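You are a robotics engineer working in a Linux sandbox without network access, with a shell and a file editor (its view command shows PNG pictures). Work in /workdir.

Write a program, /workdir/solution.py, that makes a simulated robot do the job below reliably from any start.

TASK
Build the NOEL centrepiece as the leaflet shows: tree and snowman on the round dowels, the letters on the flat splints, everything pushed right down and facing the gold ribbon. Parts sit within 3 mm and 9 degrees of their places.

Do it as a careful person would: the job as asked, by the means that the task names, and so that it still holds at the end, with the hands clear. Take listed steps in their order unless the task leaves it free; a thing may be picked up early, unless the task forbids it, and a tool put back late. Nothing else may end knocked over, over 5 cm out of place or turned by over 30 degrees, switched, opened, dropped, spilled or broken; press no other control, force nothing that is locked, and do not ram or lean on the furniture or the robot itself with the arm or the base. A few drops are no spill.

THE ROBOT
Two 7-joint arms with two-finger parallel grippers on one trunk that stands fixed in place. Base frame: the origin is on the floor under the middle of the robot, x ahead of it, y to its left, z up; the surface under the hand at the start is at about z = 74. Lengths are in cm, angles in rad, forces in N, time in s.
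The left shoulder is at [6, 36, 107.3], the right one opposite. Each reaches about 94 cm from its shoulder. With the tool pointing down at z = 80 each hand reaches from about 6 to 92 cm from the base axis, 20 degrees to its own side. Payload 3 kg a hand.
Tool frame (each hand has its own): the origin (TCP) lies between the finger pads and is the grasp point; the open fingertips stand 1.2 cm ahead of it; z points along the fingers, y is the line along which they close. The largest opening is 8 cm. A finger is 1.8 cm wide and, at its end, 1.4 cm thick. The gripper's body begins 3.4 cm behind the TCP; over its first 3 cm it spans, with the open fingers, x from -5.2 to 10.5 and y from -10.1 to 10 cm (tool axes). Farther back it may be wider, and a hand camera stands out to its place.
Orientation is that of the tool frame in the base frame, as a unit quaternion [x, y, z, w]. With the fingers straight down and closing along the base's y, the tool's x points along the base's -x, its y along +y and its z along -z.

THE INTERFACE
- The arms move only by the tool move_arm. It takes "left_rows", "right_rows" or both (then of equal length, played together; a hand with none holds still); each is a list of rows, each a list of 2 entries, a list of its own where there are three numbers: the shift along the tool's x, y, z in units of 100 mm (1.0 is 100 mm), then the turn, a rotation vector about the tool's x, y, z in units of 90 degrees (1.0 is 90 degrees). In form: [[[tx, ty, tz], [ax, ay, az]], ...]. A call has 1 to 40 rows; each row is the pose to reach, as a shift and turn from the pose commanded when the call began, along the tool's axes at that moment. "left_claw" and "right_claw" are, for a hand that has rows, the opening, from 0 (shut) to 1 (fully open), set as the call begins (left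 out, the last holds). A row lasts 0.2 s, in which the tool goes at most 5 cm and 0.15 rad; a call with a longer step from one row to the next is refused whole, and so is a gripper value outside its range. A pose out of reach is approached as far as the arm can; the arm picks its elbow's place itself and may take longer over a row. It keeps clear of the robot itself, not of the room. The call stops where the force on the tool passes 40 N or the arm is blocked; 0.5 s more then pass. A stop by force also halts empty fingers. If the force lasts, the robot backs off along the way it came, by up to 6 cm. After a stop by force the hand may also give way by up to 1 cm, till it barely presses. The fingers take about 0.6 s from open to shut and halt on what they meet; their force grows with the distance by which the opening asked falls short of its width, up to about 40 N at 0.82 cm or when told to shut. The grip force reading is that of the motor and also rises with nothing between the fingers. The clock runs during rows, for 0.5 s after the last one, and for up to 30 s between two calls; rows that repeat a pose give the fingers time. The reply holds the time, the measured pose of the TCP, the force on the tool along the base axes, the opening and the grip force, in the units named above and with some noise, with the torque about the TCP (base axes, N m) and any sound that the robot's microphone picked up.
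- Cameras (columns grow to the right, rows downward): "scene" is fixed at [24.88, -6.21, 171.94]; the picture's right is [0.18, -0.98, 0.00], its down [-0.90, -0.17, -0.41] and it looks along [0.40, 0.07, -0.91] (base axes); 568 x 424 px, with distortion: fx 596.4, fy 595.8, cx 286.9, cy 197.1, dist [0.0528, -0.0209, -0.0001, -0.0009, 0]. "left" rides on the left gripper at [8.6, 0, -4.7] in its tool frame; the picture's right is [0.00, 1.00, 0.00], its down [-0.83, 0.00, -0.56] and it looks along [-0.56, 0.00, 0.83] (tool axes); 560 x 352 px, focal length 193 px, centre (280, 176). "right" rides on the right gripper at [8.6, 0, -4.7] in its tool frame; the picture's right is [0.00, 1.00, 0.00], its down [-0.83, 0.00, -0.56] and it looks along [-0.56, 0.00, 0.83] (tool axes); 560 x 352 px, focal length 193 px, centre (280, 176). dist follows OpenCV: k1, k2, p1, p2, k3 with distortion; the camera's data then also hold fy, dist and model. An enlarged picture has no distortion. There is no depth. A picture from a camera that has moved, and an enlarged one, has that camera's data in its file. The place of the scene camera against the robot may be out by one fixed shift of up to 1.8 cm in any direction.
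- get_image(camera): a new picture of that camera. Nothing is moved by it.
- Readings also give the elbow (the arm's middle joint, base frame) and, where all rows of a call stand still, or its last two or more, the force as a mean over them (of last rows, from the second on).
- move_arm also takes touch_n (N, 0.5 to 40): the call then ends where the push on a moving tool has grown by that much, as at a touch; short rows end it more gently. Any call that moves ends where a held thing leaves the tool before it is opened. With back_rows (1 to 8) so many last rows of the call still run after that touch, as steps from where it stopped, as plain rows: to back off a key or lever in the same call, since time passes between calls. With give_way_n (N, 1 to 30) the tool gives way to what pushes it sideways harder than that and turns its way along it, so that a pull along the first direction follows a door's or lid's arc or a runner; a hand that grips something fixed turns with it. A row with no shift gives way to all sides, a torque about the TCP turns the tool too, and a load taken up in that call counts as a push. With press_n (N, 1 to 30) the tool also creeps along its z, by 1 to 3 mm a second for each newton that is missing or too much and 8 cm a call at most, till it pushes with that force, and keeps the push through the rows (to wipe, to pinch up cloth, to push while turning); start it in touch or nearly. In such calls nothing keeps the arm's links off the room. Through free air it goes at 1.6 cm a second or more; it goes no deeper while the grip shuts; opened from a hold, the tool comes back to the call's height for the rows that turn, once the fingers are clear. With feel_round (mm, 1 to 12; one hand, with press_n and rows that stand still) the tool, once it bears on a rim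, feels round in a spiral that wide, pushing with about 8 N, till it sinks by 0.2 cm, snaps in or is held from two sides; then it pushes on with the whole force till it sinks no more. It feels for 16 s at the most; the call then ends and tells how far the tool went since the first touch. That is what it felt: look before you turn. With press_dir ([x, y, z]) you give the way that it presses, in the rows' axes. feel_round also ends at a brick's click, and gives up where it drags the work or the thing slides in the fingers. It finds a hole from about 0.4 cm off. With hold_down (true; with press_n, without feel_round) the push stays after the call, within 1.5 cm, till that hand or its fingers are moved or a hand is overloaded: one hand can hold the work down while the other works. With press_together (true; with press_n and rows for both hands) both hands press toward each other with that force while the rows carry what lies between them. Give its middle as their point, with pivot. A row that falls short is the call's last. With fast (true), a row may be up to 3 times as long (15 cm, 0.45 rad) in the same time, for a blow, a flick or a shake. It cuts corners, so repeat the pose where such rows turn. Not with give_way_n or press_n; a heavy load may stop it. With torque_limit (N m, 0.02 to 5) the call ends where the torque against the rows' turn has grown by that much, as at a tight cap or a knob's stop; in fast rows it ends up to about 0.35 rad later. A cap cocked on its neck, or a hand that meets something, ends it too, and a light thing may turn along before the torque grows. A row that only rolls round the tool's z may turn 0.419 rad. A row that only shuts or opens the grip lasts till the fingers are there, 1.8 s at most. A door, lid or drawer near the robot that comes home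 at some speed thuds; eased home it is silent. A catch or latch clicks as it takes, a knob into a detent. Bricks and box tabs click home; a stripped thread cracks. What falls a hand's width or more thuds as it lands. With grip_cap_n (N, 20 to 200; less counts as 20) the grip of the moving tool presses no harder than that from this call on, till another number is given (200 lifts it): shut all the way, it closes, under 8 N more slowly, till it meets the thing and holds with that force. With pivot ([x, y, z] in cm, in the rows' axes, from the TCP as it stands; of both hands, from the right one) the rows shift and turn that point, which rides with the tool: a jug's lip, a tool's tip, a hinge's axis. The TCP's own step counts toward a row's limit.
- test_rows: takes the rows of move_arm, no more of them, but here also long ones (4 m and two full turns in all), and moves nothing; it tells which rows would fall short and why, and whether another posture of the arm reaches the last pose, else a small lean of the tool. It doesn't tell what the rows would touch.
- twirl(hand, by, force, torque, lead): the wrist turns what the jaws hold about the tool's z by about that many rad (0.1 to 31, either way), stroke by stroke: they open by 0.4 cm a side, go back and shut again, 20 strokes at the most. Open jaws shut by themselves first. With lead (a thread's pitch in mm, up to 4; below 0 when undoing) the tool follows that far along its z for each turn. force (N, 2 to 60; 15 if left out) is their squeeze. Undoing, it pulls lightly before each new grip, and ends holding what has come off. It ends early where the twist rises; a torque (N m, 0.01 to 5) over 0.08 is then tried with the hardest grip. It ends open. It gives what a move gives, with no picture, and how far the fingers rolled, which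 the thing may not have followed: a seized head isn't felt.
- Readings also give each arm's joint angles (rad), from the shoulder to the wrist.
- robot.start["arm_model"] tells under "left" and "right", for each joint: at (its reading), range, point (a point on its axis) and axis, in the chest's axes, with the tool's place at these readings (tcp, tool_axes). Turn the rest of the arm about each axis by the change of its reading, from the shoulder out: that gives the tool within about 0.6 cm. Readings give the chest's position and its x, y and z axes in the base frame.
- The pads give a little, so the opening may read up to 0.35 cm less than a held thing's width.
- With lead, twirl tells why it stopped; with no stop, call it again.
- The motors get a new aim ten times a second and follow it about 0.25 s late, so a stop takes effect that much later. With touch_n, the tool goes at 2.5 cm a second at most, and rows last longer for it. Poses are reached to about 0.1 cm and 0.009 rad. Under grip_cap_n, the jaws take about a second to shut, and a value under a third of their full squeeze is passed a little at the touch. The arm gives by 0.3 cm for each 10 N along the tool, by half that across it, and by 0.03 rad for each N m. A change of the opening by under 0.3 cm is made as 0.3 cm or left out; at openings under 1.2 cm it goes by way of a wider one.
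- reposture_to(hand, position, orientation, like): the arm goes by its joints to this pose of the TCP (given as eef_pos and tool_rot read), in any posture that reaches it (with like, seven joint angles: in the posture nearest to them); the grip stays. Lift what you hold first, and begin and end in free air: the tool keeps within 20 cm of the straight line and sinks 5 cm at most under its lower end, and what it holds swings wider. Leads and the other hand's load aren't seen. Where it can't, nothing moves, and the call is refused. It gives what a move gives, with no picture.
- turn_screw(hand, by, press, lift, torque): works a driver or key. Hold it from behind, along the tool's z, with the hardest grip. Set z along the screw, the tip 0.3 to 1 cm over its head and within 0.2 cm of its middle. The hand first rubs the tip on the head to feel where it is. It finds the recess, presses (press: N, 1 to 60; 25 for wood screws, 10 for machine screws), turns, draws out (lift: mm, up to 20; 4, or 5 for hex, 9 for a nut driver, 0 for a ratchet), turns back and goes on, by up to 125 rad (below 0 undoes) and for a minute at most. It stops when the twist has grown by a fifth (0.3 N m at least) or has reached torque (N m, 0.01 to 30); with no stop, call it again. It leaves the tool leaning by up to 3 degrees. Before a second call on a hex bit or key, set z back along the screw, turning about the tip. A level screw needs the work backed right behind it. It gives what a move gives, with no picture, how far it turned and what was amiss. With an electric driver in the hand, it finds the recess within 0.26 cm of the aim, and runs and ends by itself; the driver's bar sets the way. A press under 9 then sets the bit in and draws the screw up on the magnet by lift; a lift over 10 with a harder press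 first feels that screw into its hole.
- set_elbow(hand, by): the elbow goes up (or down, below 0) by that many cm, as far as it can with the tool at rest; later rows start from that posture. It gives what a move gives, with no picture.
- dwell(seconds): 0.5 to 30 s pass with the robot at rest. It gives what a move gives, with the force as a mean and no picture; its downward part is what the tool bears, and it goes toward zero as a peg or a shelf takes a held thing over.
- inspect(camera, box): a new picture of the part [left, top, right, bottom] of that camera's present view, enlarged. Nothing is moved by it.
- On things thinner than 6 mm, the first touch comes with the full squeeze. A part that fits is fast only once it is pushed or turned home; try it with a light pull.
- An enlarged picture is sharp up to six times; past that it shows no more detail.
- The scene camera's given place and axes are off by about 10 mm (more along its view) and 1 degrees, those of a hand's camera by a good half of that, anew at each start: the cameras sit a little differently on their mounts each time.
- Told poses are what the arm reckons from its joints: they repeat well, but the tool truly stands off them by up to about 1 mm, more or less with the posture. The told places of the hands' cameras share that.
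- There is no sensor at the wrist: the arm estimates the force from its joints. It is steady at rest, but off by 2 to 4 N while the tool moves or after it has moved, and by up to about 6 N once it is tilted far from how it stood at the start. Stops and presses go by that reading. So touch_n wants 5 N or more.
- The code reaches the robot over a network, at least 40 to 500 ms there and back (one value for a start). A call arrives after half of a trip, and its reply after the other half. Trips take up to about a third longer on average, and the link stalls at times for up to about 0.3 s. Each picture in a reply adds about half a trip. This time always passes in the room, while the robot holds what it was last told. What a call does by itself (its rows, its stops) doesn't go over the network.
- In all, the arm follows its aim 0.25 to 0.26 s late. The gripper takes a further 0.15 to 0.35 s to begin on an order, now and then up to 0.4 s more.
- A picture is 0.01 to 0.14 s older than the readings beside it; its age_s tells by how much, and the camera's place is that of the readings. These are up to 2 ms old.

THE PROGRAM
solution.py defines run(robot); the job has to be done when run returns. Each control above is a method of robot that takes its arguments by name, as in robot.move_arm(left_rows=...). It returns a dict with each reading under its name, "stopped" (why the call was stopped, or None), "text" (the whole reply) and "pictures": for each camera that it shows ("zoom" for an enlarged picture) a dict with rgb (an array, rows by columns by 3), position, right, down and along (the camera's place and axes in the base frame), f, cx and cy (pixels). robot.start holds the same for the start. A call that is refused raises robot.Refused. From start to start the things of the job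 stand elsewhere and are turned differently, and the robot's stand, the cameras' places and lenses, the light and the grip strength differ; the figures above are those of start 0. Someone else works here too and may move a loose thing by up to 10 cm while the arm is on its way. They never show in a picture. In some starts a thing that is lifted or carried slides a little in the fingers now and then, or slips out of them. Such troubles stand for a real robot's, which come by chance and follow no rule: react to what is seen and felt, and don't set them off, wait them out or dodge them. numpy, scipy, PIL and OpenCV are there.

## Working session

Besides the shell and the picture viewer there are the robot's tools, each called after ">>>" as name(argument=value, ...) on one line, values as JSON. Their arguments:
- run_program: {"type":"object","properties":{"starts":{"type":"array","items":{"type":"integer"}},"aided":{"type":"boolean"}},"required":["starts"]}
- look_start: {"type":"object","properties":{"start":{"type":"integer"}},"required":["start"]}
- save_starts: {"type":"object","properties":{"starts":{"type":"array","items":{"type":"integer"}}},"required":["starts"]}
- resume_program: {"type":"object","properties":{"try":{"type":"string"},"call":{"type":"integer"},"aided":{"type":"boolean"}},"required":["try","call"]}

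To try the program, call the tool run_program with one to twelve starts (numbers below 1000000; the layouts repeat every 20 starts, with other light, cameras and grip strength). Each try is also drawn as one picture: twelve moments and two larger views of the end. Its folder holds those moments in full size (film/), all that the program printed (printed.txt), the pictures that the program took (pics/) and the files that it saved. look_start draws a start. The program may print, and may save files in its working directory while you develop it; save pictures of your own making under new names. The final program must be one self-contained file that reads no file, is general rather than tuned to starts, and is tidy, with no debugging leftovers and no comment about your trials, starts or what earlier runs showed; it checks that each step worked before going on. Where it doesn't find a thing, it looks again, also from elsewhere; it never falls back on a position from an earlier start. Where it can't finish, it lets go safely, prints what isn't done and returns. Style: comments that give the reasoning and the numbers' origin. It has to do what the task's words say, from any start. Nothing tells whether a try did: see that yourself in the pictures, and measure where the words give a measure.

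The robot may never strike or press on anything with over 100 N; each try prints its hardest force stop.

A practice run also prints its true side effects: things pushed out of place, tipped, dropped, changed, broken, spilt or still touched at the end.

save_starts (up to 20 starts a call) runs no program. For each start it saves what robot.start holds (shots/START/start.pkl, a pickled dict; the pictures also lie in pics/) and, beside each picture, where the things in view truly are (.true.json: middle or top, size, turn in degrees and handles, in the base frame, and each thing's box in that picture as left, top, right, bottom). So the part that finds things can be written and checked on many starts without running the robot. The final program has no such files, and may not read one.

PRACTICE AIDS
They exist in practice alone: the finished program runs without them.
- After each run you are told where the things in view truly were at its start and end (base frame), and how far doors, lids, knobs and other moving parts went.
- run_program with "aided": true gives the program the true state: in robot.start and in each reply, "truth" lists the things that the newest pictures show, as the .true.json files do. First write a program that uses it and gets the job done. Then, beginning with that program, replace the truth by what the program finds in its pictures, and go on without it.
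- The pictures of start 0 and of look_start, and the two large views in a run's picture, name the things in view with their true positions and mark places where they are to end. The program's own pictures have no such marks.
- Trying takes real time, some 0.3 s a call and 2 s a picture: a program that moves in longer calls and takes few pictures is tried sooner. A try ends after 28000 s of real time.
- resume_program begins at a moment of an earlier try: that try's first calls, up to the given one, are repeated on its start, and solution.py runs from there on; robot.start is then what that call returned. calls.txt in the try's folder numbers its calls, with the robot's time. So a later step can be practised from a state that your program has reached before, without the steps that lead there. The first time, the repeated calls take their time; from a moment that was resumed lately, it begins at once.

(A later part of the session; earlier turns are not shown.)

>>> run_program(starts=[22,28,34,36,23,31,33,35])

```text
start 22: the program ran to its end; ended at 1238 s after 1044 calls; force stops 0; side effects: none; picture: runs/044_start22/film.png
truly, at the start (base frame, cm): round bamboo dowel middle [59.1, 18.9, 80.4], turned -90.0 degrees; round bamboo dowel middle [59.1, 15.0, 80.4], turned -90.0 degrees; flat bamboo splint middle [39.3, 14.0, 76.5], turned -90.0 degrees; largest green tree tier middle [50.8, 9.0, 75.9], turned -90.0 degrees; large green tree tier middle [50.8, 17.0, 75.9], turned -90.0 degrees; small green tree tier middle [34.0, 22.7, 75.9], turned -115.0 degrees; smallest green tree tier middle [42.8, 8.8, 75.9], turned -90.0 degrees; gold tree star middle [59.2, 7.0, 77.1], turned -90.0 degrees; snowman body middle [57.5, -28.0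, 77.1], turned -166.0 degrees; snowman head middle [44.6, -39.7, 76.6], turned -12.0 degrees; black snowman hat middle [61.9, -39.1, 75.9], turned 73.0 degrees; red letter n middle [52.6, -44.1, 78.0], turned 139.0 degrees; red letter o middle [43.1, -33.2, 78.0], turned -147.0 degrees; red letter e middle [35.9, -44.2, 78.0], turned -106.0 degrees; red letter l middle [53.8, -34.3, 78.0], turned -16.0 degrees; white foam plinth middle [45.8, -10.0, 76.3], turned -90.0 degrees
truly, at the end (base frame, cm): round bamboo dowel middle [59.1, 18.9, 80.4], turned -90.0 degrees; round bamboo dowel middle [48.5, -2.8, 81.1], turned 31.0 degrees; flat bamboo splint middle [39.3, 16.6, 76.5], turned -90.0 degrees; flat bamboo splint middle [39.3, 14.0, 76.5], turned -90.0 degrees; largest green tree tier middle [48.4, -2.8, 78.7], turned -107.0 degrees; large green tree tier middle [48.5, -2.8, 80.7], turned -134.0 degrees; small green tree tier middle [48.5, -2.8, 82.7], turned -164.0 degrees; smallest green tree tier middle [48.5, -2.8, 84.7], turned -106.0 degrees; gold tree star middle [48.6, -2.8, 87.9], turned -90.0 degrees; snowman body middle [57.5, -28.0, 77.1], turned -166.0 degrees; snowman head middle [44.6, -39.7, 76.6], turned -12.0 degrees; black snowman hat middle [61.9, -39.1, 75.9], turned 73.0 degrees; red letter n middle [52.6, -44.1, 78.0], turned 139.0 degrees; red letter o middle [43.1, -33.2, 78.0], turned -147.0 degrees; red letter e middle [35.9, -44.2, 78.0], turned -106.0 degrees; red letter l middle [53.8, -34.3, 78.0], turned -16.0 degrees
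the tree's dowel test drop
>> the tree's dowel True steps 4 time 278
the largest tier test drop
>> the largest tier True steps 3 time 151
the large tier test drop
>> the large tier True steps 3 time 163
the small tier test drop
the small tier it is not in the hand
>> the small tier True steps 4 time 256
the smallest tier test drop
>> the smallest tier True steps 3 time 122
the star test drop
>> the star True steps 3 time 171
Not done: the snowman's dowel, the body, the head, the hat, the O's splint, the N's splint, the E's splint, the L's splint, the N, the L, the O, the E

start 28: the program ran to its end; ended at 1292 s after 1014 calls; force stops 0; side effects: none; picture: runs/044_start28/film.png
truly, at the start (base frame, cm): round bamboo dowel middle [64.1, 33.9, 80.4], turned -90.0 degrees; round bamboo dowel middle [64.1, 30.0, 80.4], turned -90.0 degrees; flat bamboo splint middle [44.3, 36.8, 76.5], turned -90.0 degrees; flat bamboo splint middle [44.3, 29.0, 76.5], turned -90.0 degrees; largest green tree tier middle [55.8, 24.0, 75.9], turned -90.0 degrees; large green tree tier middle [37.6, 37.6, 75.6], turned -125.0 degrees; small green tree tier middle [50.5, 37.4, 75.9], turned -5.0 degrees; smallest green tree tier middle [48.7, 28.5, 75.9], turned -139.0 degrees; gold tree star middle [63.8, 0.1, 77.1], turned -12.0 degrees; snowman body middle [62.9, -11.2, 77.1], turned -11.0 degrees; snowman head middle [68.8, -24.8, 76.6], turned 114.0 degrees; black snowman hat middle [47.2, -30.6, 75.9], turned 18.0 degrees; red letter n middle [61.0, -30.3, 78.0], turned 162.0 degrees; red letter o middle [46.3, -15.4, 78.0], turned -90.0 degrees; red letter e middle [53.4, -28.4, 78.0], turned 179.0 degrees; red letter l middle [54.6, -13.5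, 78.0], turned 141.0 degrees
truly, at the end (base frame, cm): round bamboo dowel middle [64.1, 30.0, 80.4], turned -90.0 degrees; flat bamboo splint middle [44.3, 36.8, 76.5], turned -90.0 degrees; flat bamboo splint middle [44.3, 29.0, 76.5], turned -90.0 degrees; largest green tree tier middle [53.4, 12.2, 78.7], turned -89.0 degrees; large green tree tier middle [53.4, 12.2, 80.7], turned 102.0 degrees; small green tree tier middle [53.4, 12.2, 82.7], turned -20.0 degrees; smallest green tree tier middle [53.4, 12.2, 84.7], turned -165.0 degrees; gold tree star middle [53.4, 12.2, 87.9], turned -90.0 degrees; snowman body middle [62.9, -11.2, 77.1], turned -11.0 degrees; snowman head middle [68.8, -24.8, 76.6], turned 114.0 degrees; black snowman hat middle [47.2, -30.6, 75.9], turned 18.0 degrees; red letter n middle [61.0, -30.3, 78.0], turned 162.0 degrees; red letter o middle [46.3, -15.4, 78.0], turned -90.0 degrees; red letter e middle [53.4, -28.4, 78.0], turned 179.0 degrees; red letter l middle [54.6, -13.5, 78.0], turned 141.0 degrees
the largest tier test drop
the largest tier the grip has no room
>> the largest tier True steps 4 time 190
the large tier test drop
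>> the large tier True steps 5 time 395
the small tier test drop
>> the small tier True steps 3 time 166
the smallest tier test drop
the smallest tier stopped in row 7 (left hand): the held thing left the tool; the commanded pose is now the measured one
>> the smallest tier True steps 4 time 205
the star test drop
>> the star True steps 3 time 146
Not done: the snowman's dowel, the body, the head, the hat, the O's splint, the N's splint, the E's splint, the L's splint, the N, the L, the O, the E

start 34: the program ran to its end; ended at 831 s after 653 calls; force stops 0; side effects: none; picture: runs/044_start34/film.png
truly, at the start (base frame, cm): round bamboo dowel middle [59.1, 23.9, 80.4], turned -90.0 degrees; round bamboo dowel middle [59.3, 20.1, 80.4], turned -90.0 degrees; flat bamboo splint middle [39.3, 26.8, 76.5], turned -90.0 degrees; flat bamboo splint middle [39.3, 24.2, 76.5], turned -90.0 degrees; flat bamboo splint middle [39.3, 21.6, 76.5], turned -90.0 degrees; flat bamboo splint middle [39.3, 19.0, 76.5], turned -90.0 degrees; largest green tree tier middle [50.8, 14.0, 75.9], turned -90.0 degrees; large green tree tier middle [51.3, 29.8, 75.9], turned -5.0 degrees; small green tree tier middle [34.9, 33.9, 75.6], turned 168.0 degrees; smallest green tree tier middle [43.0, 17.1, 75.9], turned 124.0 degrees; gold tree star middle [59.2, 12.0, 77.1], turned -90.0 degrees; snowman body middle [56.9, -20.4, 77.1], turned 35.0 degrees; snowman head middle [55.4, -30.5, 76.6], turned 100.0 degrees; black snowman hat middle [57.0, -40.7, 75.9], turned 121.0 degrees; red letter n middle [56.6, -35.5, 78.0], turned -6.0 degrees; red letter o middle [40.9, -23.6, 78.0], turned -177.0 degrees
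truly, at the end (base frame, cm): round bamboo dowel middle [48.4, -12.1, 81.0], turned -164.0 degrees; round bamboo dowel middle [59.3, 20.1, 80.4], turned -90.0 degrees; flat bamboo splint middle [39.3, 26.8, 76.5], turned -90.0 degrees; flat bamboo splint middle [39.3, 24.2, 76.5], turned -90.0 degrees; flat bamboo splint middle [39.3, 21.6, 76.5], turned -90.0 degrees; flat bamboo splint middle [39.3, 19.0, 76.5], turned -90.0 degrees; largest green tree tier middle [50.8, 14.0, 75.9], turned -90.0 degrees; large green tree tier middle [51.3, 29.8, 75.9], turned -5.0 degrees; small green tree tier middle [34.9, 33.9, 75.6], turned 168.0 degrees; smallest green tree tier middle [43.0, 17.1, 75.9], turned 124.0 degrees; gold tree star middle [59.2, 12.0, 77.1], turned -90.0 degrees; snowman body middle [48.4, -12.1, 79.9], turned -88.0 degrees; snowman head middle [55.8, -23.0, 76.7], turned 98.0 degrees; black snowman hat middle [57.0, -40.7, 75.9], turned 121.0 degrees; red letter n middle [56.8, -35.6, 78.0], turned -5.0 degrees; red letter o middle [40.9, -23.6, 78.0], turned -177.0 degrees
the snowman's dowel test drop
>> the snowman's dowel True steps 3 time 184
the body test drop
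>> the body True steps 3 time 215
the head test drop
the head there is no room for a grip
the head there is no room for a grip
the head there is no room for a grip
the head there is no room for a grip
the head there is no room for a grip
the head there is no room for a grip
the head there is no room for a grip
the head there is no room for a grip
GAVE UP the head
>> the head False steps 11 time 330
Not done: the tree's dowel, the largest tier, the large tier, the small tier, the smallest tier, the star, the head, the hat, the O's splint, the N's splint, the E's splint, the L's splint, the N, the L, the O, the E

start 36: the program ran to its end; ended at 1014 s after 660 calls; force stops 0; side effects: none; picture: runs/044_start36/film.png
truly, at the start (base frame, cm): round bamboo dowel middle [64.1, 23.9, 80.4], turned -90.0 degrees; round bamboo dowel middle [64.1, 20.0, 80.4], turned -90.0 degrees; flat bamboo splint middle [44.3, 26.8, 76.5], turned -90.0 degrees; flat bamboo splint middle [44.3, 24.2, 76.5], turned -90.0 degrees; flat bamboo splint middle [44.3, 21.6, 76.5], turned -90.0 degrees; flat bamboo splint middle [44.3, 19.0, 76.5], turned -90.0 degrees; largest green tree tier middle [53.6, 17.9, 75.9], turned -1.0 degrees; large green tree tier middle [51.4, 28.0, 75.9], turned -5.0 degrees; small green tree tier middle [59.5, 32.2, 75.9], turned 141.0 degrees; smallest green tree tier middle [47.8, 13.8, 75.9], turned -90.0 degrees; gold tree star middle [64.2, 12.0, 77.1], turned -90.0 degrees; snowman body middle [61.7, -15.3, 77.1], turned 67.0 degrees; snowman head middle [61.7, -38.4, 76.6], turned 112.0 degrees; black snowman hat middle [50.4, -39.8, 75.9], turned -27.0 degrees; red letter n middle [55.2, -35.2, 78.0], turned 95.0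 degrees; red letter o middle [46.3, -25.3, 78.0], turned -90.0 degrees
truly, at the end (base frame, cm): round bamboo dowel middle [64.1, 23.9, 80.4], turned -90.0 degrees; round bamboo dowel middle [53.4, -12.2, 81.0], turned -119.0 degrees; flat bamboo splint middle [44.3, 26.8, 76.5], turned -90.0 degrees; flat bamboo splint middle [44.3, 24.2, 76.5], turned -90.0 degrees; flat bamboo splint middle [44.3, 21.6, 76.5], turned -90.0 degrees; flat bamboo splint middle [44.3, 19.0, 76.5], turned -90.0 degrees; largest green tree tier middle [53.6, 17.9, 75.9], turned -1.0 degrees; large green tree tier middle [51.4, 28.0, 75.9], turned -5.0 degrees; small green tree tier middle [59.5, 32.2, 75.9], turned 141.0 degrees; smallest green tree tier middle [47.8, 13.8, 75.9], turned -90.0 degrees; gold tree star middle [64.2, 12.0, 77.1], turned -90.0 degrees; snowman body middle [53.4, -12.2, 79.9], turned -90.0 degrees; snowman head middle [52.9, -12.2, 83.9], turned -88.0 degrees; black snowman hat middle [53.5, -12.2, 86.7], turned 30.0 degrees; red letter n middle [55.2, -35.2, 78.0], turned 95.0 degrees; red letter o middle [46.3, -25.3, 78.0], turned -90.0 degrees
the body test drop
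>> the body True steps 3 time 314
the head test drop
>> the head True steps 3 time 290
the hat test drop
>> the hat True steps 3 time 178
Not done: the tree's dowel, the largest tier, the large tier, the small tier, the smallest tier, the star, the O's splint, the N's splint, the E's splint, the L's splint, the N, the L, the O, the E

start 23: the program ran to its end; ended at 696 s after 537 calls; force stops 0; side effects: none; picture: runs/044_start23/film.png
truly, at the start (base frame, cm): round bamboo dowel middle [74.1, 33.9, 80.4], turned -90.0 degrees; round bamboo dowel middle [74.3, 30.1, 80.4], turned -90.0 degrees; flat bamboo splint middle [54.3, 36.8, 76.5], turned -90.0 degrees; flat bamboo splint middle [54.3, 34.2, 76.5], turned -90.0 degrees; flat bamboo splint middle [54.3, 31.6, 76.5], turned -90.0 degrees; flat bamboo splint middle [54.3, 29.0, 76.5], turned -90.0 degrees; largest green tree tier middle [65.8, 24.0, 75.9], turned -90.0 degrees; large green tree tier middle [77.1, 40.0, 75.9], turned 179.0 degrees; small green tree tier middle [49.9, 31.8, 75.9], turned 159.0 degrees; smallest green tree tier middle [57.5, 25.7, 75.9], turned -25.0 degrees; gold tree star middle [74.2, 22.0, 77.1], turned -90.0 degrees; snowman body middle [75.4, -7.6, 77.1], turned 138.0 degrees; snowman head middle [56.0, -22.4, 76.6], turned 146.0 degrees; black snowman hat middle [70.5, -27.1, 75.9], turned -113.0 degrees; red letter n middle [64.8, -24.3, 78.0], turned -90.0 degrees; red letter o middle [56.3, -15.3, 78.0], turned -90.0 degrees
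truly, at the end (base frame, cm): round bamboo dowel middle [74.1, 33.9, 80.4], turned -90.0 degrees; round bamboo dowel middle [74.3, 30.1, 80.4], turned -90.0 degrees; flat bamboo splint middle [54.3, 36.8, 76.5], turned -90.0 degrees; flat bamboo splint middle [54.3, 34.2, 76.5], turned -90.0 degrees; flat bamboo splint middle [57.3, 15.7, 77.2], turned -90.0 degrees; flat bamboo splint middle [53.2, 14.2, 75.0], turned 143.0 degrees; largest green tree tier middle [65.8, 24.0, 75.9], turned -90.0 degrees; large green tree tier middle [77.1, 40.0, 75.9], turned 179.0 degrees; small green tree tier middle [49.9, 31.8, 75.9], turned 159.0 degrees; smallest green tree tier middle [57.5, 25.7, 75.9], turned -25.0 degrees; gold tree star middle [74.2, 22.0, 77.1], turned -90.0 degrees; snowman body middle [75.4, -7.6, 77.1], turned 138.0 degrees; snowman head middle [56.0, -22.4, 76.6], turned 146.0 degrees; black snowman hat middle [70.5, -27.1, 75.9], turned -113.0 degrees; red letter n middle [57.3, 13.8, 80.8], turned -91.0 degrees; red letter o middle [56.3, -15.3, 78.0], turned -90.0 degrees
the O's splint test drop
the O's splint there is no room for a grip
the O's splint there is no room for a grip
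the O's splint there is no room for a grip
the O's splint there is no room for a grip
the O's splint there is no room for a grip
the O's splint there is no room for a grip
the O's splint there is no room for a grip
the O's splint there is no room for a grip
the O's splint there is no room for a grip
GAVE UP the O's splint
>> the O's splint False steps 11 time 277
the N's splint test drop
>> the N's splint True steps 3 time 180
the N test drop
>> the N True steps 3 time 140
Not done: the tree's dowel, the snowman's dowel, the largest tier, the large tier, the small tier, the smallest tier, the star, the body, the head, the hat, the O's splint, the E's splint, the L's splint, the L, the O, the E

start 31: the program ran to its end; ended at 790 s after 632 calls; force stops 0; side effects: none; picture: runs/044_start31/film.png
truly, at the start (base frame, cm): round bamboo dowel middle [59.1, 28.9, 80.4], turned -90.0 degrees; round bamboo dowel middle [59.3, 25.1, 80.4], turned -90.0 degrees; flat bamboo splint middle [39.3, 31.8, 76.5], turned -90.0 degrees; flat bamboo splint middle [39.3, 29.2, 76.5], turned -90.0 degrees; flat bamboo splint middle [39.3, 26.6, 76.5], turned -90.0 degrees; flat bamboo splint middle [39.3, 24.0, 76.5], turned -90.0 degrees; largest green tree tier middle [50.8, 19.0, 75.9], turned -90.0 degrees; large green tree tier middle [34.9, 16.2, 75.9], turned 63.0 degrees; small green tree tier middle [62.8, 33.5, 75.9], turned -44.0 degrees; smallest green tree tier middle [47.0, 24.6, 75.9], turned 89.0 degrees; gold tree star middle [59.2, 17.0, 77.1], turned -90.0 degrees; snowman body middle [57.9, -12.0, 77.1], turned 65.0 degrees; snowman head middle [59.4, -25.1, 76.6], turned -146.0 degrees; black snowman hat middle [60.7, -31.1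, 75.9], turned -90.0 degrees; red letter n middle [49.8, -29.4, 78.0], turned -90.0 degrees; red letter o middle [45.2, -21.0, 78.0], turned -26.0 degrees
truly, at the end (base frame, cm): round bamboo dowel middle [59.1, 28.9, 80.4], turned -90.0 degrees; round bamboo dowel middle [59.3, 25.1, 80.4], turned -90.0 degrees; flat bamboo splint middle [39.3, 31.8, 76.5], turned -90.0 degrees; flat bamboo splint middle [39.3, 29.2, 76.5], turned -90.0 degrees; flat bamboo splint middle [42.2, -9.1, 77.2], turned -90.0 degrees; largest green tree tier middle [50.8, 19.0, 75.9], turned -90.0 degrees; large green tree tier middle [34.9, 16.2, 75.9], turned 63.0 degrees; small green tree tier middle [62.8, 33.5, 75.9], turned -44.0 degrees; smallest green tree tier middle [47.0, 24.6, 75.9], turned 89.0 degrees; gold tree star middle [59.2, 17.0, 77.1], turned -90.0 degrees; snowman body middle [57.9, -12.0, 77.1], turned 65.0 degrees; snowman head middle [59.4, -25.1, 76.6], turned -146.0 degrees; black snowman hat middle [60.7, -31.1, 75.9], turned -90.0 degrees; red letter n middle [49.8, -29.4, 78.0], turned -90.0 degrees; red letter o middle [45.1, -21.0, 78.0], turned -24.0 degrees; red letter e middle [42.2, -3.4, 80.8], turned 90.0 degrees
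the E's splint test drop
>> the E's splint True steps 3 time 200
the L's splint test drop
>> the L's splint True steps 3 time 164
the L test drop
>> the L True steps 3 time 153
the E test drop
>> the E True steps 3 time 172
Not done: the tree's dowel, the snowman's dowel, the largest tier, the large tier, the small tier, the smallest tier, the star, the body, the head, the hat, the O's splint, the N's splint, the N, the O

start 33: the program ran to its end; ended at 1181 s after 948 calls; force stops 0; side effects: none; picture: runs/044_start33/film.png
truly, at the start (base frame, cm): round bamboo dowel middle [64.1, 23.9, 80.4], turned -90.0 degrees; round bamboo dowel middle [64.1, 20.0, 80.4], turned -90.0 degrees; largest green tree tier middle [55.8, 14.0, 75.9], turned -90.0 degrees; large green tree tier middle [37.5, 17.1, 75.6], turned 152.0 degrees; small green tree tier middle [49.9, 20.6, 75.9], turned -111.0 degrees; smallest green tree tier middle [60.8, -11.0, 75.9], turned 170.0 degrees; gold tree star middle [64.2, 12.0, 77.1], turned -90.0 degrees; snowman body middle [61.6, -16.9, 77.1], turned -154.0 degrees; snowman head middle [60.1, -37.6, 76.6], turned -92.0 degrees; black snowman hat middle [66.7, -36.0, 75.9], turned -94.0 degrees; red letter n middle [48.3, -40.1, 78.0], turned -42.0 degrees; red letter o middle [44.5, -29.0, 78.0], turned 24.0 degrees; red letter e middle [42.0, -40.6, 78.0], turned 27.0 degrees; red letter l middle [57.0, -27.0, 78.0], turned 116.0 degrees; centrepiece leaflet middle [82.2, -1.7, 87.3], turned -84.0 degrees; centrepiece work board middle [53.8, -5.0, 75.6], turned -90.0 degrees
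truly, at the end (base frame, cm): round bamboo dowel middle [64.1, 23.9, 80.4], turned -90.0 degrees; round bamboo dowel middle [64.1, 20.0, 80.4], turned -90.0 degrees; flat bamboo splint middle [47.2, -14.1, 77.2], turned -90.0 degrees; flat bamboo splint middle [47.2, 5.6, 77.2], turned -90.0 degrees; flat bamboo splint middle [47.2, -2.5, 77.2], turned -90.0 degrees; largest green tree tier middle [55.8, 14.0, 75.9], turned -90.0 degrees; large green tree tier middle [37.5, 17.1, 75.6], turned 152.0 degrees; small green tree tier middle [49.9, 20.6, 75.9], turned -111.0 degrees; smallest green tree tier middle [60.8, -11.0, 75.9], turned 170.0 degrees; gold tree star middle [64.2, 12.0, 77.1], turned -90.0 degrees; snowman body middle [61.6, -16.9, 77.1], turned -154.0 degrees; snowman head middle [60.1, -37.6, 76.6], turned -92.0 degrees; black snowman hat middle [66.7, -36.0, 75.9], turned -94.0 degrees; red letter n middle [47.2, 3.8, 80.8], turned -90.0 degrees; red letter o middle [40.2, -7.5, 75.9], turned -19.0 degrees; red letter e middle [47.2, -8.5, 80.8], turned -90.0 degrees
the N test drop
>> the N True steps 3 time 143
the L test drop
>> the L True steps 4 time 241
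the O test drop
the O there is no room for a grip
the O there is no room for a grip
the O there is no room for a grip
the O there is no room for a grip
the O there is no room for a grip
the O there is no room for a grip
the O there is no room for a grip
the O there is no room for a grip
the O there is no room for a grip
GAVE UP the O
>> the O False steps 11 time 271
the E test drop
>> the E True steps 4 time 205
Not done: the tree's dowel, the snowman's dowel, the largest tier, the large tier, the small tier, the smallest tier, the star, the body, the head, the hat, the O

start 35: the program ran to its end; ended at 2284 s after 1329 calls; force stops 0; side effects: none; picture: runs/044_start35/film.png
truly, at the start (base frame, cm): round bamboo dowel middle [59.1, 23.9, 80.4], turned -90.0 degrees; round bamboo dowel middle [59.3, 20.1, 80.4], turned -90.0 degrees; flat bamboo splint middle [39.3, 19.0, 76.5], turned -90.0 degrees; largest green tree tier middle [53.2, 18.2, 75.9], turned -155.0 degrees; large green tree tier middle [36.2, 32.6, 75.9], turned -103.0 degrees; small green tree tier middle [58.2, 31.9, 75.9], turned 52.0 degrees; smallest green tree tier middle [42.8, 18.8, 75.9], turned -93.0 degrees; gold tree star middle [59.2, 12.0, 77.1], turned -90.0 degrees; snowman body middle [57.1, -20.9, 77.1], turned 24.0 degrees; snowman head middle [51.7, -41.4, 76.6], turned 33.0 degrees; black snowman hat middle [64.6, -36.3, 75.7], turned 57.0 degrees; red letter n middle [49.8, -34.4, 78.0], turned -90.0 degrees; red letter o middle [44.0, -29.3, 78.0], turned -67.0 degrees; red letter e middle [40.7, -39.1, 78.0], turned -94.0 degrees; red letter l middle [49.8, -25.2, 78.0], turned -90.0 degrees; white foam plinth middle [45.8, -5.0, 76.3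], turned -90.0 degrees
truly, at the end (base frame, cm): round bamboo dowel middle [48.5, -12.2, 81.0], turned -121.0 degrees; round bamboo dowel middle [59.3, 20.1, 80.4], turned -90.0 degrees; flat bamboo splint middle [42.3, -14.1, 77.2], turned -90.0 degrees; flat bamboo splint middle [39.3, 24.2, 76.5], turned -90.0 degrees; flat bamboo splint middle [39.3, 21.6, 76.5], turned -90.0 degrees; flat bamboo splint middle [39.3, 19.0, 76.5], turned -90.0 degrees; largest green tree tier middle [53.2, 18.2, 75.9], turned -155.0 degrees; large green tree tier middle [36.2, 32.6, 75.9], turned -103.0 degrees; small green tree tier middle [58.2, 31.9, 75.9], turned 52.0 degrees; smallest green tree tier middle [42.8, 18.8, 75.9], turned -93.0 degrees; gold tree star middle [59.2, 12.0, 77.1], turned -90.0 degrees; snowman body middle [48.5, -12.2, 79.9], turned -90.0 degrees; snowman head middle [50.5, -33.2, 82.8], turned -2.0 degrees; black snowman hat middle [64.6, -36.3, 75.7], turned 57.0 degrees; red letter n middle [49.8, -34.4, 78.0], turned -90.0 degrees; red letter o middle [44.0, -29.3, 78.0], turned -67.0 degrees
the body test drop
the body the fingers met something
>> the body True steps 4 time 453
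the head test drop
GAVE UP the head
>> the head False steps 2 time 625
the L's splint test drop
>> the L's splint True steps 3 time 195
the L something has been moved
the L something has been moved
the L something has been moved
the L something has been moved
the L something has been moved
the L something has been moved
the L something has been moved
the L something has been moved
the L something has been moved
the L something has been moved
GAVE UP the L
>> the L False steps 11 time 750
Not done: the tree's dowel, the largest tier, the large tier, the small tier, the smallest tier, the star, the head, the hat, the O's splint, the N's splint, the E's splint, the N, the L, the O, the E
```

View /workdir/runs/044_start31/film.png

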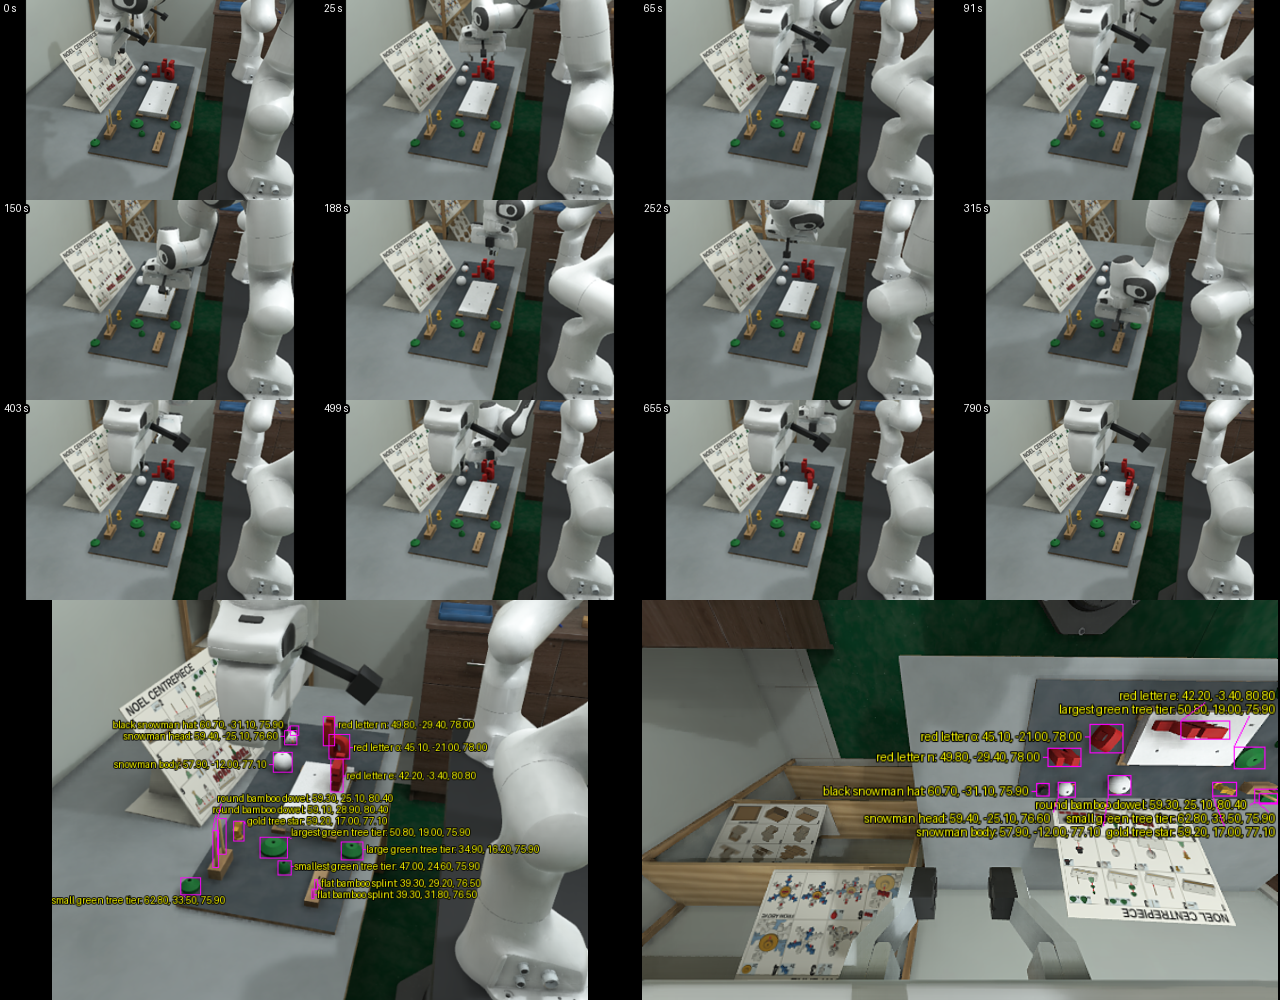

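```bash
cd /workdir/dev; ./lg.sh 044_start31 480 640; cat src/b_yparts.py
```

```text
482 hand w 1.78 N 1.6 rel [0.01 0.04 0.15] [0.1 -1.6 -0.1] [51] sc 1.00 n 3 z 83.34
482 sink 1.1 True foot [0.01 -0. 0.17]
482 let go w 1.78 1.6
495 examine the L (array([-0.02, 0.11, 0.04]), 'yaw -0.2 tilt 0.2') [52] sc 0.98 seen 83
495 == BUILD 17 the E
496 PICK the E right cost 3.17 w 2.0 open 2.8 at [0. -1.4 5.3] from [45.6 -29.1 77.9] yaw 82 to [42.2 -3.5 77.5] yaw 90 lean [0. -0.] rise 0.00
503 STOP row 4 (right hand): the held thing left the tool [] [45.43, -30.43, 80.47] [0.7, -1.4, 1.4]
508 close 1.75 True 1.75 2.3
509 hand w 1.75 N 2.3 rel [-0.03 0.04 0.1 ] [0.2 -0.2 -0.1] [55] sc 0.96 n 1 z 80.51
512 hand w 1.73 N 1.4 rel [-0.04 0.04 0.14] [0.1 0.2 -0.2] [56] sc 0.98 n 1 z 83.64
516 DROPPED at [43.62 -16.7 90.97]
516 MISHAP step test drop
548 find: missing [] found [('the E', [44.1, -15.6, 78.5], 53)] cpu 164
560 study the E (array([44.1, -15.6, 78.5]), 'up', array([-0.22, 0.77, 0.6 ]), 'yaw -164') [58] sc 0.69 d [0.02 -0. 0.03] r [-0. -0.1 -0.1] n1
561 PICK the E right cost 2.89 w 2.0 open 3.4 at [0. 0. 5.3] from [44.1 -15.6 78.5] yaw -74 to [42.2 -3.5 77.5] yaw 90 lean [-58. -0.] rise 0.00
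573 close 1.75 True 1.8 1.8
574 hand w 1.8 N 1.8 rel [0.03 -0. -0.03] [0. 0. 0.] [61] sc 0.86 n 1 z 80.09
577 hand w 1.78 N 1.7 rel [0.01 0.04 0.05] [0.2 0.9 0. ] [62] sc 0.99 n 1 z 86.11
586 sight [-0.04 0.07 0.1 ] [63] sc 0.00 d [0. 0. 0.] r [0. 0. 0.] n1
588 hand w 1.78 N 1.7 rel [-0.12 0.04 0.21] [0.2 -0.5 0.1] [64] sc 0.97 n 1 z 90.72
590 hand w 1.78 N 1.1 rel [-0.16 0.04 0.23] [0.2 -0.6 0.1] [65] sc 0.97 n 1 z 85.67
594 hand w 1.78 N 1.8 rel [0.29 0.04 0.15] [0.2 -0.4 0. ] [66] sc 0.99 n 3 z 83.96
594 sink 0.55 False foot [-0.04 -0.16 0.49]
596 hand w 1.78 N 1.0 rel [0.26 0.04 0.16] [0.2 -0.7 0.1] [67] sc 0.99 n 1 z 88.08
605 sight [-0.04 0.07 0.1 ] [68] sc 0.00 d [0. 0. 0.] r [0. 0. 0.] n1
607 hand w 1.78 N 1.8 rel [0.14 0.04 0.23] [0.2 -1.7 0.1] [69] sc 0.99 n 1 z 90.60
609 hand w 1.78 N 1.4 rel [0.09 0.04 0.26] [0.2 -2.2 0.1] [70] sc 0.98 n 1 z 85.38
613 hand w 1.78 N 1.7 rel [0.05 0.04 0.29] [0.2 -3.5 0.2] [71] sc 0.98 n 3 z 83.68
613 sink 0.55 True foot [-0.03 0.14 -0.06]
616 hand w 1.82 N 2.2 rel [0.15 0.04 0.23] [0.2 -2.3 0.1] [72] sc 0.99 n 3 z 82.94
616 sink 1.1 True foot [-0.01 0.01 0.07]
616 let go w 1.82 2.2
629 examine the E (array([-0.04, 0.02, 0.03]), 'yaw -0.2 tilt 0.1') [73] sc 0.70 seen 107
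632 untwist right [-0.12 -0.63 -0.28 2.26 -0.17 1.49 -0.34]
632 END cpu 244 real 784 MB 302 {'move_arm': (226, 216), 'get_image': (10, 5), 'test_rows': (107, 30), 'inspect': (211, 87), 'dwell': (74, 36), 'reposture_to': (4, 2)}
# ---------------------------------------------------------------- the kit
# Sizes are as measured in close pictures of the kit. A part's frame lies in the middle of its foot, on
# its hole or slot, z up; in its place its axes are the plinth's, so its front faces -x.


def bar(left, right, low, high):
    return [(left, low), (right, low), (right, high), (left, high)]


def letter_shape(outlines):
    return Shape([("red", prism(outline, 2.0)) for outline in outlines], [("dark", EZ * 0.05, -EZ, 0.18)])


def letter_o():
    corner = [(1.15 + 1.4 * np.cos(a), 1.7 + 1.4 * np.sin(a)) for a in np.radians((0, 30, 60, 90))]
    quarters = list(itertools.product((-1, 1), repeat=2))
    sides = [[(s * u, 3.1 + t * v) for u, v in [*corner, (1.05, 3.1)] for t in (-1, 1)] for s in (-1, 1)]
    ends = [bar(-1.15, 1.15, 0, 1.5), bar(-1.15, 1.15, 4.7, 6.2)]
    fillets = [[(s * u, 3.1 + t * v) for u, v in ((1.05, 1.6), (0.6, 1.6), (1.05, 1.15))] for s, t in quarters]
    return letter_shape(sides + ends + fillets)


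def tier_shape(radius, top):
    return Shape([("green", lathe([(radius, 0), (radius, 0.72), (top, 1.93)]))],
                 [("dark", EZ * 1.83, EZ, 0.32), ("dark", EZ * 0.1, -EZ, 0.32)])


def star_shape():
    tips = [((1.9, 0.85)[k % 2] * np.sin(k * np.pi / 5), 2.6 + (1.9, 0.85)[k % 2] * np.cos(k * np.pi / 5))
            for k in range(10)]
    points = [prism([(0, 2.6), tips[k - 1], tips[k], tips[k + 1]], 1.0) for k in range(0, 10, 2)]
    foot = [lathe([(1.0, 0), (1.0, 0.18), (0.7, 0.35)], 24), lathe([(0.55, 0.2), (0.55, 1.5), (0.3, 2.0)], 24)]
    return Shape([("gold", piece) for piece in points + foot])


def ball_shape(radius, height, beads, extras=()):
    """A ball with its middle at a height, cut flat at both ends and bored through; beads are
    (paint, bearing, elevation, radius)."""
    angles = np.linspace(-1, 1, 11) * np.arcsin(height / radius)
    marks = [("dark", EZ * (height + s * (height - 0.04)), s * EZ, 0.38) for s in (1, -1)]
    for paint, bearing, elevation, size in beads:
        out = turn(EZ * bearing) @ (-np.cos(elevation), 0, np.sin(elevation))
        marks.append((paint, EZ * height + out * (radius + 0.03), out, size))
    return Shape([("white", lathe([(radius * np.cos(a), height + radius * np.sin(a)) for a in angles], 24)), *extras],
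                 marks)


DOWEL = Shape([("wood", lathe([(0.135, 0), (0.3, 0.35), (0.3, 10.55), (0.135, 10.9)], 16))])
SPLINT = Shape([("wood", np.vstack([box((-0.15, -0.4, 0.25), (0.15, 0.4, 2.95)),
                                    box((-0.063, -0.24, 0), (0.063, 0.24, 3.2))]))], spacing=0.1)
TIERS = [tier_shape(*radii) for radii in ((2.8, 1.7), (2.3, 1.2), (1.8, 0.7), (1.3, 0.6))]
STAR = star_shape()
BODY = ball_shape(2.5, 2.25, [("red", 0, elevation, 0.2) for elevation in (0.45, 0.09, -0.25)])
HEAD = ball_shape(1.95, 1.75, [("black", bearing, 0.29, 0.17) for bearing in (-0.38, 0.38)],
                  [("orange", lathe([(0.27, 1.8), (0.05, 2.92)], 12) @ turn(EY * -np.pi / 2).T + EZ * 1.75)])
HAT = Shape([("black", lathe([(1.7, 0), (1.7, 0.24)])), ("red", lathe([(1.11, 0.24), (1.11, 0.73)])),
             ("black", lathe([(1.11, 0.73), (1.11, 2.1)]))], bands=[("red", 1.11, 0.25, 0.73)])
# The N's slot is under its left leg, the others' in their middles.
LETTER_N = letter_shape([bar(-0.75, 0.75, 0, 6.2), bar(2.85, 4.35, 0, 6.2),
                         [(-0.75, 6.2), (0.75, 6.2), (4.35, 0), (2.85, 0)]])
LETTER_O = letter_o()
LETTER_E = letter_shape([bar(-2.25, -0.65, 0, 6.2), bar(-0.65, 2.25, 0, 1.5), bar(-0.65, 1.75, 2.4, 3.8),
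                         bar(-0.65, 2.25, 4.7, 6.2)])
LETTER_L = letter_shape([bar(-2.2, -0.6, 0, 6.2), bar(-0.6, 2.2, 0, 1.5)])

DOWEL_RACK = Shape([("wood", box((-1.3, -3.3, 0), (1.3, 3.3, 2.4)))])
SPLINT_RACK = Shape([("wood", box((-1.3, -5.2, 0), (1.3, 5.2, 1.4)))])
# The leaflet leans back on its props; its frame lies under the middle of its lower edge.
LEAFLET = Shape([("cream", np.array([(x, y, z) for x, z in ((0, 0.4), (15.3, 26.9), (19.3, 0), (0.7, 0))
                                     for y in (-21, 21)]))], spacing=0.8)
```

```bash
cd /workdir/runs/044_start31/ov; ls | tail -22; cat /workdir/dev/mont.py; python3 /workdir/dev/mont.py 058*.jpg 062*.jpg 072*.jpg 073*.jpg
```

```text
063_peg_E_splint.jpg
063_peg_E_splint.pkl
064_hand_E.jpg
064_hand_E.pkl
065_hand_E.jpg
065_hand_E.pkl
066_hand_E.jpg
066_hand_E.pkl
067_hand_E.jpg
067_hand_E.pkl
068_peg_E_splint.jpg
068_peg_E_splint.pkl
069_hand_E.jpg
069_hand_E.pkl
070_hand_E.jpg
070_hand_E.pkl
071_hand_E.jpg
071_hand_E.pkl
072_hand_E.jpg
072_hand_E.pkl
073_exam_E.jpg
073_exam_E.pkl
import sys
from PIL import Image, ImageDraw
def mont(files,out,cols=2,scale=1.0,rot=False,label=True):
    ims=[Image.open(f).convert('RGB') for f in files]
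    W=max(i.width for i in ims); H=max(i.height for i in ims)
    W=int(W*scale);H=int(H*scale)
    rows=(len(ims)+cols-1)//cols
    m=Image.new('RGB',(W*cols,H*rows))
    for k,i in enumerate(ims):
        if rot: i=i.rotate(180)
        i=i.resize((int(i.width*scale),int(i.height*scale)),Image.LANCZOS)
        if label: ImageDraw.Draw(i).text((3,3),files[k].split('/')[-1][:-4],fill=(255,255,0))
        m.paste(i,((k%cols)*W,(k//cols)*H))
    m.save(out)
if __name__=='__main__':
    a=sys.argv[1:]; cols=2; scale=1.0; rot=False; out='/tmp/m.png'
    while a[0].startswith('-'):
        o=a.pop(0)
        if o=='-c': cols=int(a.pop(0))
        if o=='-s': scale=float(a.pop(0))
        if o=='-r': rot=True
        if o=='-o': out=a.pop(0)
    mont(a,out,cols,scale,rot)
```

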